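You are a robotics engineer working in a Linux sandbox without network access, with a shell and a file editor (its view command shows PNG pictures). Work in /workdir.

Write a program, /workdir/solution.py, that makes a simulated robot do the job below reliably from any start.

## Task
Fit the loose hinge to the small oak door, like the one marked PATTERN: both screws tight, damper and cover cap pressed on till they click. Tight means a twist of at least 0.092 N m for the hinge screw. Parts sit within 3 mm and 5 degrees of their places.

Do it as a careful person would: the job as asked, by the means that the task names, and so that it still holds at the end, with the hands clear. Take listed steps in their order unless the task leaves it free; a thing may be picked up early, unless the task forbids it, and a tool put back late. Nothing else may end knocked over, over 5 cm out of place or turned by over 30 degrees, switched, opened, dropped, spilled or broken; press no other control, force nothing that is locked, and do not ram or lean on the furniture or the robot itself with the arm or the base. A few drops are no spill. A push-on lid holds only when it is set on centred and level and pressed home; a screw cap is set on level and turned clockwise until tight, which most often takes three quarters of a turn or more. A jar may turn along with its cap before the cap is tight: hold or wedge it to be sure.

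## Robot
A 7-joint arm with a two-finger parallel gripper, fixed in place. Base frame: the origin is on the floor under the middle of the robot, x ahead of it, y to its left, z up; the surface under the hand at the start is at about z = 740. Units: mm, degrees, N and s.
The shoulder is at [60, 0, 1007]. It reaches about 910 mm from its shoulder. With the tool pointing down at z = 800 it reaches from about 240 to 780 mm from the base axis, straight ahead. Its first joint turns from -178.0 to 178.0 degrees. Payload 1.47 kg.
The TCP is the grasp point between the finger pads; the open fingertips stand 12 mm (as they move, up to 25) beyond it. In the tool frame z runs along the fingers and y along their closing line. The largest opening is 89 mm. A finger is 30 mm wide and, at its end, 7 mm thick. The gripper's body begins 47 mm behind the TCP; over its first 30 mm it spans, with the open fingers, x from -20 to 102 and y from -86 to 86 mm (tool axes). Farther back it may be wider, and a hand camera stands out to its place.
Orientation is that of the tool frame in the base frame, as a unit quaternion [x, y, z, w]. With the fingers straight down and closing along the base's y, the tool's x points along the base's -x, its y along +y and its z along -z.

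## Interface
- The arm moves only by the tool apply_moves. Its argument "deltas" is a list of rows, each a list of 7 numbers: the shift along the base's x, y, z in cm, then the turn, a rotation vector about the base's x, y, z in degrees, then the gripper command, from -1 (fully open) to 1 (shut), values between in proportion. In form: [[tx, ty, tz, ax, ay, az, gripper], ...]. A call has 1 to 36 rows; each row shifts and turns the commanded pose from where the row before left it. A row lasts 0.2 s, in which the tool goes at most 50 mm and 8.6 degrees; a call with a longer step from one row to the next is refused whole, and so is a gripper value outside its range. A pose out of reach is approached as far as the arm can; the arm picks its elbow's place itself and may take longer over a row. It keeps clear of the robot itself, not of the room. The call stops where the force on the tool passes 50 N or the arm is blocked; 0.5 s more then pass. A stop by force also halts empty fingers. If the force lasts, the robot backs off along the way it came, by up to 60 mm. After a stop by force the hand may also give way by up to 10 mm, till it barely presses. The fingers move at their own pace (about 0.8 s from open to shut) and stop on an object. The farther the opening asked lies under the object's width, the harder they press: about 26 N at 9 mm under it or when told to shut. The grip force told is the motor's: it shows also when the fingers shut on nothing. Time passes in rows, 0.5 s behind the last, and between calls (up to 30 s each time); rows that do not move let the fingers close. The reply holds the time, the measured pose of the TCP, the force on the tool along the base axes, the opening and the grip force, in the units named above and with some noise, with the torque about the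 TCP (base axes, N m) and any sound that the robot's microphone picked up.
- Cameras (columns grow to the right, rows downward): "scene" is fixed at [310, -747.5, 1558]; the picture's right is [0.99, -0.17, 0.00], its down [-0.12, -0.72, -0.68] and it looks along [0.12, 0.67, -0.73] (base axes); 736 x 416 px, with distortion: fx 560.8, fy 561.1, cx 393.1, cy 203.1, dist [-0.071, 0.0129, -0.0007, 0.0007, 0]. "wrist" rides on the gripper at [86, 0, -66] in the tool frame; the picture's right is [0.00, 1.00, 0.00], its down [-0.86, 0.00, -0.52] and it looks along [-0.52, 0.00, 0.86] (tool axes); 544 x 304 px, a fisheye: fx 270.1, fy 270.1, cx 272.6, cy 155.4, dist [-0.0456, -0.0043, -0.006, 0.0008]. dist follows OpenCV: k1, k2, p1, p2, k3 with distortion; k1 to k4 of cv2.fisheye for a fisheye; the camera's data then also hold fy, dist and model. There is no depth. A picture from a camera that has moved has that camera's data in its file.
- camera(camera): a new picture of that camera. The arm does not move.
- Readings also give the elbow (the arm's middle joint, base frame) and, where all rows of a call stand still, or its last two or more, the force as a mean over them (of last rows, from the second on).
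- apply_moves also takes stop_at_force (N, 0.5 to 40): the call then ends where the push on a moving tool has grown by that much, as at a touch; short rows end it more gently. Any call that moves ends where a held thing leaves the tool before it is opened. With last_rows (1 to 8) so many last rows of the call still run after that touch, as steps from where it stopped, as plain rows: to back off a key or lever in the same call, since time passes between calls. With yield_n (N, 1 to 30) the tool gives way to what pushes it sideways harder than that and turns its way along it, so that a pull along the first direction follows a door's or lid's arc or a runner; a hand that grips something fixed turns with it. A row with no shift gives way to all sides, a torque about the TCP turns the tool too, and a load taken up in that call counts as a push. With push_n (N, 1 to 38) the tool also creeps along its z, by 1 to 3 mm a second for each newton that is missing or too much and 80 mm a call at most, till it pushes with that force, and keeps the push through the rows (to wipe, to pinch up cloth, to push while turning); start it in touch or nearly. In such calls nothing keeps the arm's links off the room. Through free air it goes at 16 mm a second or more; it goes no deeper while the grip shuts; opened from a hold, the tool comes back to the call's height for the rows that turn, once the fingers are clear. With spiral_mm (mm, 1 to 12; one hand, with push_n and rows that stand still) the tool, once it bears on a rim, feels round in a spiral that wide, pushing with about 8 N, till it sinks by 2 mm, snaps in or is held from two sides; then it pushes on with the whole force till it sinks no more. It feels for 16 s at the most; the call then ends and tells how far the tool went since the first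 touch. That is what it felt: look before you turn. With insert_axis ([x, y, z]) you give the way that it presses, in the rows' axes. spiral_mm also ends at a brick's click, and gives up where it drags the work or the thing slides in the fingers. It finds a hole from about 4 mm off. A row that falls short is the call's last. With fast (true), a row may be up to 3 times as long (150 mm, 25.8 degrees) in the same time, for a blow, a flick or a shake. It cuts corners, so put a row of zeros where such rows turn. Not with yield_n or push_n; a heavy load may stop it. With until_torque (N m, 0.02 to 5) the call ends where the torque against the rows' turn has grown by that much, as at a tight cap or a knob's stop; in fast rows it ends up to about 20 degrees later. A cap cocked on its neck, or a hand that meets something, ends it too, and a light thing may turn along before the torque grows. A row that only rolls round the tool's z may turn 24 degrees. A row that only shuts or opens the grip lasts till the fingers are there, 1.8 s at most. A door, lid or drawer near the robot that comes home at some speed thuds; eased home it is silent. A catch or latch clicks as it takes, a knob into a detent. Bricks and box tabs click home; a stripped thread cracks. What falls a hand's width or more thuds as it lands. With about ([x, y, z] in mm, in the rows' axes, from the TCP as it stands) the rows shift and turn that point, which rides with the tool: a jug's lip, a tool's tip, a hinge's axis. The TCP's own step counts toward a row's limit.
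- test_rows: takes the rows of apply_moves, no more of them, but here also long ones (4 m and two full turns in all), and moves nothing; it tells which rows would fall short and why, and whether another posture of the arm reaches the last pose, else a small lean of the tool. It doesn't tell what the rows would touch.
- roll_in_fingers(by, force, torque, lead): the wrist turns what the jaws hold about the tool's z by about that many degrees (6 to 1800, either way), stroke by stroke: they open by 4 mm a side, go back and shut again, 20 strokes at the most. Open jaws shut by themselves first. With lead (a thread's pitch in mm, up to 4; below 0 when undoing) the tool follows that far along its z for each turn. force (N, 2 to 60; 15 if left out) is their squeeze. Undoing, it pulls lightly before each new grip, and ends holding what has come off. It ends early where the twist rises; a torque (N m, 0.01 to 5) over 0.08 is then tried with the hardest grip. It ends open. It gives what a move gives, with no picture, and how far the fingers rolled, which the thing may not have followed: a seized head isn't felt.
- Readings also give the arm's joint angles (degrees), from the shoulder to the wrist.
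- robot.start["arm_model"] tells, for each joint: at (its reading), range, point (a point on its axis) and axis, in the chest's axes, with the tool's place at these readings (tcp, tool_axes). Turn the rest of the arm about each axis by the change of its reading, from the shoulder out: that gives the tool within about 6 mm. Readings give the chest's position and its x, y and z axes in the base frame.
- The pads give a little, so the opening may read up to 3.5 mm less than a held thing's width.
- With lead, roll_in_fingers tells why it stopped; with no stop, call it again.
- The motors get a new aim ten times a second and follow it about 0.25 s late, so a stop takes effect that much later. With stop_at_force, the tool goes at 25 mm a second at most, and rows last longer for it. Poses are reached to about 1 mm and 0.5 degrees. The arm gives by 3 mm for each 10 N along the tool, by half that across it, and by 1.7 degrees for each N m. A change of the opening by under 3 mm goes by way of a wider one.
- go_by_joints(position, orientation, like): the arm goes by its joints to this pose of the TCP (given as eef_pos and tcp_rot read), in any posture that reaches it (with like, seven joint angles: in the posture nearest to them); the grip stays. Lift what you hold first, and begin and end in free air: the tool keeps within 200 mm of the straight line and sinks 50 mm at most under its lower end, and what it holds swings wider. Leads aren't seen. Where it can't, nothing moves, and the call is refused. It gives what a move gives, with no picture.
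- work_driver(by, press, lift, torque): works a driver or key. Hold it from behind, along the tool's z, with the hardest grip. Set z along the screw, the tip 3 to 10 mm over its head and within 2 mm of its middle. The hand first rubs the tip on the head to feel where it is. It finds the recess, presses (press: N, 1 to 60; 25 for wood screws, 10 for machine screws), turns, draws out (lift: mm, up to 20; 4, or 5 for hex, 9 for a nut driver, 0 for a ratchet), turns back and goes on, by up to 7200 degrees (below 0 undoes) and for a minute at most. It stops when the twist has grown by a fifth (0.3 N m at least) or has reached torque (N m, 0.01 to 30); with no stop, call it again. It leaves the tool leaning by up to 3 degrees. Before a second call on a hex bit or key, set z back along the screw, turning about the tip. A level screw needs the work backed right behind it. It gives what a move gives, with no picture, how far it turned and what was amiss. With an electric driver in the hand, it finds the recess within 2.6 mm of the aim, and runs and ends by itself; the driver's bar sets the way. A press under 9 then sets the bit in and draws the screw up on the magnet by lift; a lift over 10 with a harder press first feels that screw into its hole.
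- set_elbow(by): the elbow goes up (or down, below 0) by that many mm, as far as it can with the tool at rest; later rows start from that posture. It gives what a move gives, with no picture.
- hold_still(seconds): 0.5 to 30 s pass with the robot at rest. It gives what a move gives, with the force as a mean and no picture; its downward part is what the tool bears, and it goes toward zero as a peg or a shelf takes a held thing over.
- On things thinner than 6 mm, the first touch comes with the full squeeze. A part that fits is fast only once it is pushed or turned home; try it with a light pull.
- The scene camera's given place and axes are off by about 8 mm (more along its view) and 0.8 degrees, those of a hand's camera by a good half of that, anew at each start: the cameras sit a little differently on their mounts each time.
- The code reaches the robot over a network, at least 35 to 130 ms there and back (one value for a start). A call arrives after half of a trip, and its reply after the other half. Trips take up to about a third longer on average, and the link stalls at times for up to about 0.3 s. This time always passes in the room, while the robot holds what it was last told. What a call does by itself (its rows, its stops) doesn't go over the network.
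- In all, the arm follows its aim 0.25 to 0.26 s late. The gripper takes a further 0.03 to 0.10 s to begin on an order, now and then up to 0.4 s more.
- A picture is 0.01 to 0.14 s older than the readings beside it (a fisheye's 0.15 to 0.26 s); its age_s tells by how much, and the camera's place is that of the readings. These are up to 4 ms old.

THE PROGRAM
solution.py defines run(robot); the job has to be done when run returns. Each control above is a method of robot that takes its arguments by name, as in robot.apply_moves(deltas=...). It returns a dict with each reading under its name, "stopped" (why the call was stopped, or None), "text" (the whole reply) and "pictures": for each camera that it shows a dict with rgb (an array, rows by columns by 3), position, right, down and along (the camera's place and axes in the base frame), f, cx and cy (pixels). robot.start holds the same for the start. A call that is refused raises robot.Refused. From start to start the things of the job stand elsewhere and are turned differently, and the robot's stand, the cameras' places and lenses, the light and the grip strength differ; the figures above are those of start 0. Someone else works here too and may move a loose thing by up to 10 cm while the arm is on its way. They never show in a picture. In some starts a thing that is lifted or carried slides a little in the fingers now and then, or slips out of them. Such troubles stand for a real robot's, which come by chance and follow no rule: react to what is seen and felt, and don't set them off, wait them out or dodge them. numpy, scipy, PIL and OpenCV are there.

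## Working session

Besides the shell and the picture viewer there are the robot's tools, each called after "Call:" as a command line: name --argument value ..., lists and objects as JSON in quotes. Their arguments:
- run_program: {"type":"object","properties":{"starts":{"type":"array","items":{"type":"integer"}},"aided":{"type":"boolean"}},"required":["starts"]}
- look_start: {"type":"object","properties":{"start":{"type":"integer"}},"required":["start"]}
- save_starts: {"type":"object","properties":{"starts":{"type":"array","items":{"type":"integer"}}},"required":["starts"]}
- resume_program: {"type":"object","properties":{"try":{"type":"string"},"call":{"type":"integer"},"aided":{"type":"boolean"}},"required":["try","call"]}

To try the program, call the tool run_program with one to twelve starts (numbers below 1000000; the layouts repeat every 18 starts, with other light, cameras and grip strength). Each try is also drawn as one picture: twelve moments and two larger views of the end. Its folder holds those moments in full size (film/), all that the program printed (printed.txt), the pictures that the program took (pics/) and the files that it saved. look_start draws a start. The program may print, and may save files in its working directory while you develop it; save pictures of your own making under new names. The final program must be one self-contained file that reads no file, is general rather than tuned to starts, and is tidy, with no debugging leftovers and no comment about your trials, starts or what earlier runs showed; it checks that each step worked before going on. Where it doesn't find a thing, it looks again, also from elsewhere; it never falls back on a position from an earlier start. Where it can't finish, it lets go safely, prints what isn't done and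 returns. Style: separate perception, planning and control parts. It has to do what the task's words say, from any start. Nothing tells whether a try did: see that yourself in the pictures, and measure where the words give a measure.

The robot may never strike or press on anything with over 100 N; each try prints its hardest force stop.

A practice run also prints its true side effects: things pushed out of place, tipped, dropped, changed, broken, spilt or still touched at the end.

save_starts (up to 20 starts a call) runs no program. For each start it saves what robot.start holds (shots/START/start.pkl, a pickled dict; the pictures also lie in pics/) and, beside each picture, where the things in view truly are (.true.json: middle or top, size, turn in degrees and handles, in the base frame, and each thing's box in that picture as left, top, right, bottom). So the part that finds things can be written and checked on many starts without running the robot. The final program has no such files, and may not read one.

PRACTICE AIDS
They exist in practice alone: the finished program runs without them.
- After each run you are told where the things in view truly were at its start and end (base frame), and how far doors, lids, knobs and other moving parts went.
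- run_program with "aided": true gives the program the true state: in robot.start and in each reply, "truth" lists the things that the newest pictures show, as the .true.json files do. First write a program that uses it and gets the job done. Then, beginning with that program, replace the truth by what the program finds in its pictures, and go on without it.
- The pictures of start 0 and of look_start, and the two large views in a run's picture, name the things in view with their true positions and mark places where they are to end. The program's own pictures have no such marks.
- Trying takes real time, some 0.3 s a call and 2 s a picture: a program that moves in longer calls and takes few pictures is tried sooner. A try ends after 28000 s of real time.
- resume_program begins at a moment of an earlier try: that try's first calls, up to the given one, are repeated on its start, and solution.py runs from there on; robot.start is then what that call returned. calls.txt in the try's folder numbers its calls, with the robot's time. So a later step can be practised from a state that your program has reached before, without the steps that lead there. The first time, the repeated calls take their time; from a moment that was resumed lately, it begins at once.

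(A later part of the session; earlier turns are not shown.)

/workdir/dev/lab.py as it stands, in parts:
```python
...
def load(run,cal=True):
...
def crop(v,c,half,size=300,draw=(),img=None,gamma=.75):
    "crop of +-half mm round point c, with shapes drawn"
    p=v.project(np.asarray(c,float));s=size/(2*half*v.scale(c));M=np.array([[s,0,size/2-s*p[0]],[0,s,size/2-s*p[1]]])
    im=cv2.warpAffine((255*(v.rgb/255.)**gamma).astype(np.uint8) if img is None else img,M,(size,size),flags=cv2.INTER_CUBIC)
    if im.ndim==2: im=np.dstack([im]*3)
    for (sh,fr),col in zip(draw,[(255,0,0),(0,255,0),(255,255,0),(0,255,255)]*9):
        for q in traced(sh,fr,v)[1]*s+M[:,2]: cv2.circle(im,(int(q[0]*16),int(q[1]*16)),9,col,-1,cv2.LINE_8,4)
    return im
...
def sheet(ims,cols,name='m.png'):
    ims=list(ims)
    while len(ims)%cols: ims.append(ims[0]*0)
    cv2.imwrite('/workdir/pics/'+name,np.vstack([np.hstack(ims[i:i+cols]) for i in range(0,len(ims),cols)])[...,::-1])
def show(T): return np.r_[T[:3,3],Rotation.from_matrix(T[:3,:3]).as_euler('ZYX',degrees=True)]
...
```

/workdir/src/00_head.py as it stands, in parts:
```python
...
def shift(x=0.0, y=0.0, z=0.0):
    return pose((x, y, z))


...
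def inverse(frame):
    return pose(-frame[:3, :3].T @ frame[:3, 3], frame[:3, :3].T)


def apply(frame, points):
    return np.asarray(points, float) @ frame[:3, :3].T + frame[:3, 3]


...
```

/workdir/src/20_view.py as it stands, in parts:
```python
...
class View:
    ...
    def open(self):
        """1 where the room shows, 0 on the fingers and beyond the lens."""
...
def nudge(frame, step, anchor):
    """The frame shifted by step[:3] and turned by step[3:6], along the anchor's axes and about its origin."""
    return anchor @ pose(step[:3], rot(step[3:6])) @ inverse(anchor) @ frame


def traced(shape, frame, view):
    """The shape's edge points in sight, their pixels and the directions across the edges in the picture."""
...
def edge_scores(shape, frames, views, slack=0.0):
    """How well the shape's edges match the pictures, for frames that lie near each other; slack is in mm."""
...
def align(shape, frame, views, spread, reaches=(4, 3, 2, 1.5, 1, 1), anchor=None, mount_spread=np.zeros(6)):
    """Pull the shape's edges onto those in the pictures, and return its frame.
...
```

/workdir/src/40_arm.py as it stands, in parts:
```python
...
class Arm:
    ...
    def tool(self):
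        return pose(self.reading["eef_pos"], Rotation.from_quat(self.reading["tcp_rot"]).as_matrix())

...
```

```bash
cd /workdir && head -60 runs/024_start0/log.txt | cut -c1-270
```

```text
#### == tighten the screws clock 640.2 real 298
#### grip screwdriver (array([ -2.4,   1. , 139.7, -22.5, -15. ,  -0. ]), 18, 15)
447 641.6 apply 1 [0.0, 0.0, 0.0, 0.0, 0.0, 0.0]  -> [5.6, -23.8, 76.0] hd 5 F [0.3, 0.2, -0.5] Mz 0.01 gap 45.5 q [-31, 45, -2, 78, 1, 58, -38] 
448 643.4 apply 4 [0.0, 0.0, 150.0, 0.0, 0.0, 0.0]  -> [5.9, -23.8, 225.3] hd 5 F [0.3, 0.3, -0.7] Mz -0.03 gap 45.5 q [-31, 38, -2, 63, 1, 78, -38] 
449 644.6 go_by 1 [0, 0, 0, 0, 0, 0]  -> [32.7, -129.3, 227.0] hd -22 F [0.3, -0.3, -0.6] Mz 0.03 gap 45.5 q [-40, 47, 0, 53, 5, 66, -18] 
450 646.1 apply 1 [0.0, 0.0, -15.0, 0.0, 0.0, 0.0]  -> [33.1, -129.2, 210.1] hd -22 F [0.6, 0.4, 0.5] Mz -0.03 gap 45.5 q [-40, 46, 0, 56, 5, 63, -19] 
451 646.9 apply 1 [0.0, 0.0, 0.0, 0.0, 0.0, 0.0]  -> [33.1, -129.2, 210.5] hd -22 F [-0.8, -0.5, -0.7] Mz 0.04 gap 45.5 q [-40, 46, 0, 56, 5, 63, -19] 
#### shows screwdriver True 0.36
453 651.9 apply 17 [0.0, 0.0, -66.0, 0.0, 0.0, 0.0] {'stop_at_force': 6} -> [33.6, -128.2, 146.5] hd -22 F [-0.4, 0.5, 0.3] Mz 0.0 gap 45.5 q [-40, 48, 0, 64, 5, 54, -20] 
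454 653.6 apply 1 [0.0, 0.0, 0.0, 0.0, 0.0, 0.0]  -> [33.7, -128.3, 147.0] hd -22 F [-0.4, 0.2, 0.6] Mz -0.01 gap 26.8 q [-40, 48, 0, 64, 5, 54, -20] 
455 656.0 apply 9 [0.0, 0.0, 66.0, 0.0, 0.0, 0.0]  -> [32.7, -130.0, 211.3] hd -22 F [-0.1, 0.0, -1.0] Mz 0.03 gap 26.8 q [-40, 46, 0, 56, 5, 63, -19] 
456 657.0 apply 1 [0.0, 0.0, 2.3, 0.0, 0.0, 0.0]  -> [32.9, -129.3, 213.6] hd -22 F [-0.2, 0.3, -1.1] Mz 0.0 gap 26.8 q [-40, 46, 0, 56, 5, 63, -19] 
457 659.3 go_by 1 [0, 0, 0, 0, 0, 0]  -> [3.3, 23.0, 213.9] hd 16 F [-0.7, -0.1, -0.3] Mz -0.01 gap 26.8 q [-33, 23, 1, 92, 13, 55, -55] 
458 660.3 apply 1 [0.0, 0.0, -25.0, 0.0, 0.0, 0.0]  -> [4.6, 23.6, 188.8] hd 16 F [0.1, 1.5, -0.5] Mz 0.02 gap 26.8 q [-33, 25, 1, 94, 13, 52, -55] 
459 661.1 apply 1 [0.0, 0.0, 0.0, 0.0, 0.0, 0.0]  -> [4.0, 23.6, 188.9] hd 16 F [-0.7, 0.5, -1.6] Mz 0.0 gap 26.8 q [-33, 24, 1, 94, 13, 52, -56] 
#### hold screwdriver change [ 0. -0.  0.  0.  0.  0.] mid [  6.1  23.9 134.9] true [  4.9  23.7 135.1] yaw 38 tilt 1
461 662.0 apply 1 [0.0, 0.0, -7.9, 0.0, 0.0, 0.0]  -> [4.2, 23.6, 181.1] hd 16 F [0.3, -0.6, -0.6] Mz 0.0 gap 26.8 q [-33, 25, 2, 95, 14, 51, -56] 
462 664.4 apply 11 [0.0, 0.0, -10.4, 0.0, 0.0, 0.0] {'stop_at_force': 4} -> [4.3, 23.8, 176.2] hd 16 F [0.3, -0.1, 0.1] Mz 0.0 gap 26.8 q [-33, 25, 2, 95, 14, 50, -56] ['stopped in row 9: force ro']
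#### lower screwdriver 1.2 [ 0.79 -0.2 ] 
463 672.6 apply 36 [1.4, 2.8, -3.5, -0.0, 0.0, -87.5] {'until_torque': 0.25} -> [5.5, 25.7, 175.1] hd -65 F [0.5, 0.5, 1.3] Mz 0.02 gap 26.8 q [-8, 26, -21, 97, -1, 46, 39] ['stopped in row 34: the torque grew by the amount asked; the commanded pose is now the measured 
464 674.2 apply 1 [0.0, 0.0, 14.0, 0.0, 0.0, 0.0]  -> [6.7, 26.4, 189.5] hd -65 F [-0.1, 0.5, -0.9] Mz 0.01 gap 26.8 q [-8, 25, -21, 96, -1, 49, 39] 
465 675.1 apply 1 [0.0, 0.0, 24.9, 0.0, 0.0, 0.0]  -> [5.7, 25.8, 213.4] hd -65 F [-0.3, -0.2, -1.1] Mz -0.01 gap 26.8 q [-8, 24, -21, 94, -1, 52, 38] 
466 677.7 go_by 1 [0, 0, 0, 0, 0, 0]  -> [4.1, -25.0, 214.5] hd 13 F [-0.6, 1.2, -0.5] Mz 0.01 gap 26.8 q [-36, 29, 0, 84, 13, 58, -55] 
467 678.6 apply 1 [0.0, 0.0, -25.0, 0.0, 0.0, 0.0]  -> [3.5, -25.4, 189.3] hd 13 F [-0.2, 0.5, -0.6] Mz 0.02 gap 26.8 q [-36, 30, 0, 86, 14, 55, -56] 
468 679.4 apply 1 [0.0, 0.0, 0.0, 0.0, 0.0, 0.0]  -> [3.5, -25.4, 189.4] hd 13 F [-0.5, -1.1, -0.3] Mz 0.0 gap 26.8 q [-36, 30, 0, 86, 14, 55, -56] 
#### hold screwdriver change [ 0. -0.  0.  0.  0.  0.] mid [  5.7 -25.  135.4] true [  4.9 -25.3 135.1] yaw 35 tilt 1
470 680.4 apply 1 [0.0, 0.0, -8.1, 0.0, 0.0, 0.0]  -> [3.8, -25.5, 181.4] hd 13 F [0.5, 1.1, -1.2] Mz 0.03 gap 26.8 q [-36, 30, 1, 87, 14, 54, -56] 
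471 683.2 apply 11 [0.0, 0.0, -10.2, 0.0, 0.0, 0.0] {'stop_at_force': 4} -> [4.0, -24.6, 171.0] hd 13 F [0.3, -0.4, -1.4] Mz 0.0 gap 26.8 q [-36, 30, 1, 88, 14, 52, -56] 
#### lower screwdriver -4.0 [ 0.29 -0.21] 
472 691.0 apply 36 [1.6, 2.7, -3.2, -0.0, 0.0, -87.5] {'until_torque': 0.25} -> [5.3, -21.6, 170.1] hd -75 F [-0.5, 0.2, 2.8] Mz 0.01 gap 26.8 q [-9, 32, -26, 89, 3, 50, 43] 
473 691.8 apply 1 [0.1, 0.0, -0.0, -0.0, 0.0, -2.5] {'until_torque': 0.25} -> [5.4, -21.6, 170.2] hd -78 F [0.1, 0.6, 4.8] Mz 0.03 gap 26.8 q [-8, 33, -26, 88, 3, 51, 46] 
474 692.6 apply 1 [0.0, 0.0, 13.4, 0.0, 0.0, 0.0]  -> [4.6, -22.6, 180.2] hd -78 F [0.8, -0.2, 0.1] Mz 0.02 gap 26.8 q [-8, 32, -26, 88, 3, 52, 46] 
475 695.4 apply 11 [-1.7, -2.7, 0.0, -0.0, 0.0, 90.0]  -> [3.8, -23.7, 182.4] hd 13 F [-1.2, -0.4, -0.3] Mz 0.0 gap 26.8 q [-36, 30, 0, 87, 14, 54, -56] 
476 698.2 apply 11 [0.0, 0.0, -10.2, 0.0, 0.0, 0.0] {'stop_at_force': 4} -> [3.2, -24.3, 172.4] hd 12 F [0.3, 0.1, -0.8] Mz 0.03 gap 26.8 q [-36, 30, 0, 88, 14, 52, -56] 
#### lower screwdriver -2.6 [-0.45  0.1 ] 
477 706.0 apply 36 [1.6, 2.7, -1.8, 0.0, 0.0, -87.5] {'until_torque': 0.25} -> [5.6, -20.7, 170.6] hd -75 F [-0.7, -0.4, 0.6] Mz -0.03 gap 26.8 q [-9, 33, -26, 89, 4, 51, 43] 
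478 706.8 apply 1 [0.1, 0.0, -0.0, -0.0, 0.0, -2.5] {'until_torque': 0.25} -> [5.5, -20.5, 170.7] hd -78 F [-0.1, 0.2, 0.0] Mz 0.0 gap 26.8 q [-8, 33, -27, 88, 4, 52, 46] 
479 707.6 apply 1 [0.0, 0.0, 12.0, 0.0, 0.0, 0.0]  -> [5.0, -20.0, 181.6] hd -78 F [-0.8, 0.5, -0.2] Mz 0.02 gap 26.8 q [-8, 32, -27, 87, 4, 53, 46] 
480 710.6 apply 11 [-0.7, -2.7, 0.0, -0.0, 0.0, 90.0]  -> [3.8, -23.0, 182.8] hd 12 F [0.9, -0.4, -1.0] Mz 0.0 gap 26.8 q [-35, 30, -1, 87, 15, 54, -56] 
481 713.4 apply 11 [0.0, 0.0, -10.2, 0.0, 0.0, 0.0] {'stop_at_force': 4} -> [3.8, -23.4, 173.0] hd 12 F [0.3, -0.1, -1.2] Mz 0.0 gap 26.8 q [-35, 30, -1, 88, 15, 52, -56] 
#### lower screwdriver -2.0 [-0.12  1.34] 
482 721.4 apply 36 [1.6, 2.7, -1.2, 0.0, 0.0, -87.5] {'until_torque': 0.25} -> [5.8, -19.8, 172.3] hd -75 F [-0.8, -1.9, -0.3] Mz -0.01 gap 26.8 q [-8, 33, -27, 89, 4, 51, 43] 
483 722.2 apply 1 [0.1, 0.0, -0.0, -0.0, 0.0, -2.5] {'until_torque': 0.25} -> [6.5, -19.1, 172.6] hd -77 F [-0.4, -2.1, 0.0] Mz -0.01 gap 26.8 q [-7, 33, -27, 88, 4, 52, 46] 
484 723.0 apply 1 [0.0, 0.0, 11.4, 0.0, 0.0, 0.0]  -> [6.2, -20.1, 183.2] hd -77 F [-0.4, -0.3, 0.3] Mz 0.0 gap 26.8 q [-8, 32, -27, 87, 4, 53, 45] 
485 725.8 apply 11 [-3.7, -2.7, 0.0, -0.0, 0.0, 90.0]  -> [1.7, -22.2, 183.2] hd 13 F [-0.9, 0.1, -0.6] Mz 0.03 gap 26.8 q [-35, 29, -2, 88, 15, 54, -57] 
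486 728.6 apply 11 [0.0, 0.0, -10.2, 0.0, 0.0, 0.0] {'stop_at_force': 4} -> [2.4, -22.0, 174.0] hd 13 F [-0.8, -1.2, -1.0] Mz -0.01 gap 26.8 q [-34, 30, -2, 89, 15, 52, -57] 
#### lower screwdriver -1.0 [1.39 1.88] 
487 736.4 apply 36 [1.6, 2.7, -0.2, 0.0, 0.0, -87.5] {'until_torque': 0.25} -> [5.0, -19.1, 173.5] hd -75 F [-0.3, -0.7, -0.3] Mz -0.02 gap 26.8 q [-8, 32, -27, 89, 4, 50, 43] 
488 737.2 apply 1 [0.1, 0.0, -0.0, -0.0, 0.0, -2.5] {'until_torque': 0.25} -> [5.2, -19.1, 173.7] hd -78 F [0.1, 0.2, -0.7] Mz -0.03 gap 26.8 q [-7, 33, -28, 89, 4, 51, 46] 
489 738.0 apply 1 [0.0, 0.0, 10.4, 0.0, 0.0, 0.0]  -> [4.1, -19.1, 183.2] hd -77 F [0.3, 0.4, -1.0] Mz 0.01 gap 26.8 q [-7, 32, -28, 88, 4, 53, 46] 
490 740.9 apply 11 [-0.7, -1.7, 0.0, -0.0, 0.0, 90.0]  -> [4.3, -21.9, 184.7] hd 12 F [-0.1, 0.5, -1.2] Mz 0.03 gap 26.8 q [-34, 30, -2, 87, 15, 54, -56] 
491 743.8 apply 11 [0.0, 0.0, -10.2, 0.0, 0.0, 0.0] {'stop_at_force': 4} -> [4.3, -21.3, 174.2] hd 12 F [0.3, 0.2, -0.2] Mz -0.02 gap 26.8 q [-34, 30, -2, 88, 16, 53, -56] 
#### lower screwdriver -0.8 [2.01 1.88] 
492 751.6 apply 36 [1.6, 2.7, 0.0, 0.0, 0.0, -87.5] {'until_torque': 0.25} -> [5.2, -17.9, 174.6] hd -75 F [0.3, 0.0, -1.2] Mz 0.01 gap 26.8 q [-8, 32, -27, 89, 4, 51, 43] 
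493 752.4 apply 1 [0.1, 0.0, -0.0, -0.0, 0.0, -2.5] {'until_torque': 0.25} -> [5.5, -17.8, 175.6] hd -78 F [0.2, -0.6, -1.0] Mz 0.0 gap 26.8 q [-7, 33, -28, 88, 4, 52, 45] 
494 753.2 apply 1 [0.0, 0.0, 10.9, 0.0, 0.0, 0.0]  -> [5.0, -19.2, 185.9] hd -78 F [0.0, -0.2, -1.2] Mz 0.03 gap 26.8 q [-7, 32, -28, 87, 4, 53, 45] 
495 756.1 apply 11 [-1.7, -2.7, 0.0, -0.0, 0.0, 90.0]  -> [3.0, -20.1, 185.7] hd 13 F [-0.7, -0.7, -0.7] Mz -0.03 gap 26.8 q [-34, 29, -2, 88, 16, 54, -56] 
496 759.0 apply 11 [0.0, 0.0, -10.9, 0.0, 0.0, 0.0] {'stop_at_force': 4} -> [3.1, -20.3, 174.5] hd 12 F [0.6, 0.6, -0.6] Mz -0.03 gap 26.8 q [-34, 30, -2, 88, 16, 53, -57] 
#### lower screwdriver -0.5 [1.62 3.34] 
497 766.8 apply 36 [1.6, 2.7, 0.3, 0.0, 0.0, -87.5] {'until_torque': 0.25} -> [4.9, -17.4, 175.8] hd -75 F [0.9, 0.5, -0.3] Mz -0.04 gap 26.8 q [-7, 32, -28, 89, 5, 52, 43] 
```

```bash
cd /workdir && python3 -c "
exec(open('dev/lab.py').read())
V,jig=load('runs/024_start0')
H=[v for v in V if 'held' in v.p]
sheet([crop(v,apply(v.tool,(0,0,100)),90,500,[(DRIVER,v.tool@inverse(v.p['hold']))]) for v in H],2)
"
```

```text
(no output)
```

View /workdir/pics/m.png

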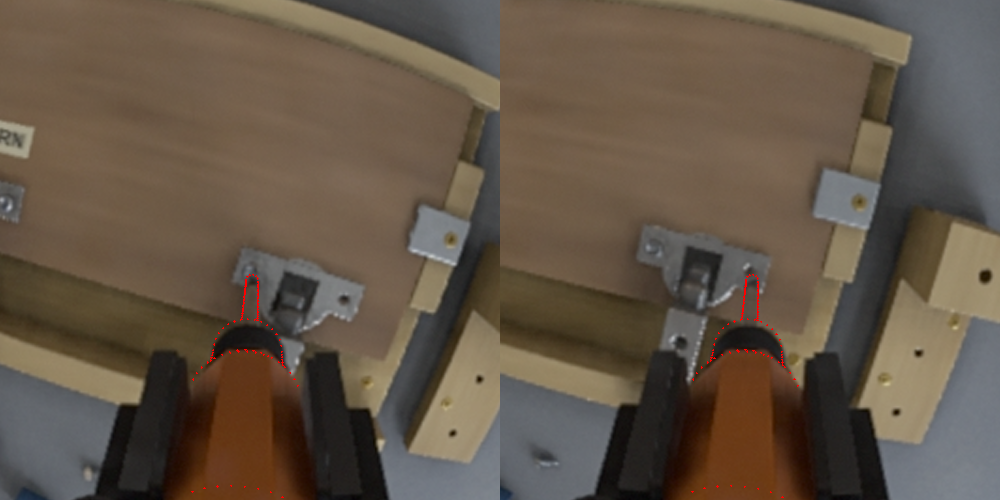

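```bash
cd /workdir; ls -la --time-style=full-iso runs | tail -32 | awk '{print $7, $9}'; df -h /workdir | tail -1; du -sh runs
```

```text
14:26:38.405109266 007_start16
14:26:38.403115892 008_start16
14:26:38.405276656 009_start16
14:26:38.405024206 010_start16
14:26:38.405072066 011_start16
14:26:38.405342786 012_start16
14:26:38.404919936 013_start16
14:26:38.405469166 014_start16
14:26:38.405433116 015_start16
14:26:38.405188146 016_start16
14:06:19.663064488 017_start13
14:05:48.035063154 017_start2
14:06:10.951064121 018_start10
14:05:50.923063276 018_start3
14:05:53.827063398 018_start4
14:05:41.943062897 019_start0
14:05:44.903063022 019_start1
14:06:13.811064241 019_start11
14:06:16.631064360 019_start12
14:06:22.555064610 019_start14
14:06:25.639064740 019_start15
14:06:28.631064866 019_start17
14:05:56.691063519 019_start5
14:05:59.579063641 019_start6
14:06:02.475063763 019_start7
14:06:05.263063881 019_start8
14:06:08.075063999 019_start9
14:56:04.515190384 020_start0
15:01:05.647203085 021_start0
15:06:09.071215883 022_start0
15:17:03.183243473 023_start0
15:27:56.347271022 024_start0
/dev/vda        252G  2.2G   79G   3% /
770M	runs
```

```bash
cd /workdir && cat > t3.py <<'EOF'
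exec(open('dev/lab.py').read())
ims=[]
for run in sys.argv[1:]:
  V,jig=load(run)
  for v in V:
    if 'held' not in v.p: continue
    shape={s.name:s for s in (HINGE,SCREW,DAMPER,CAP,DRIVER)}[v.p['held']];hold=v.p['hold']
    t0=time.time()
    frame,pads=v.tool@inverse(hold),v.tool@shift(z=18)
    small=np.array([pads@shift(x,0,z)@inverse(pads) for x in np.arange(-3.2,3.3,1.6) for z in np.arange(-3.2,3.3,1.6)])
    groups=[small@nudge(frame,(x,0,z,0,p,0),pads) for x in range(-24,25,8) for z in range(-32,25,8) for p in range(-30,31,10)]
    sc=[edge_scores(shape,g,[v],.6) for g in groups];res=[]
    for i in np.argsort([-s.max() for s in sc])[:6]:
        f=align(shape,groups[i][sc[i].argmax()],[v],(3,.3,3,0,5,0),(2,1.5,1,1),pads);res.append((edge_scores(shape,[f],[v])[0],f))
    s,f=max(res,key=score_of)
    f0=align(shape,frame,[v],(.5,.3,.5,0,.5,0),(1.5,1,1),pads);s0=edge_scores(shape,[f0,frame],[v])
    d=lambda f:show(inverse(pads)@f@inverse(frame)@pads).round(1)
    print(run,shape.name,s0,d(f0),'best %.2f'%s,d(f),'%.1fs'%(time.time()-t0),len(traced(shape,f,v)[0]))
    ims.append(crop(v,apply(v.tool,(0,0,15 if shape is not DRIVER else 90)),45 if shape is not DRIVER else 60,400,[(shape,f0),(shape,f)]))
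sheet(ims,3)
EOF
python3 t3.py runs/02[234]*
```

```text
runs/022_start0 hinge [0.98 0.55] [0.6 0.6 0.  0.  0.1 0. ] best 0.86 [-0.3  0.6  1.  -0.   2.4 -0. ] 0.7s 102
runs/022_start0 hinge [1.01 0.76] [-0.4  0.4 -0.1 -0.  -0.1  0. ] best 1.02 [-0.6  0.4  0.1  0.  -0.3  0. ] 0.8s 126
runs/023_start0 screw [-0.04 -0.05] [-0.1 -0.1 -0.1 -0.   0.  -0. ] best 0.74 [-17.9  -0.1 -12.7   0.    7.4   0. ] 0.4s 55
runs/023_start0 screw [0.43 0.25] [-0.2  0.5 -0.1 -0.   0.   0. ] best 0.49 [-4.5  0.4  4.2 -0.  -0.6  0. ] 0.4s 52
runs/024_start0 screwdriver [0.56 0.55] [ 0.1 -0.   0.1 -0.  -0.3  0. ] best 0.56 [-1.1 -0.1  2.1  0.  -0.7  0. ] 0.7s 117
runs/024_start0 screwdriver [0.6  0.58] [ 0.2 -0.   0.2 -0.  -0.1  0. ] best 0.65 [-2.5 -0.2  4.1 -0.  -1.1  0. ] 0.6s 114
```

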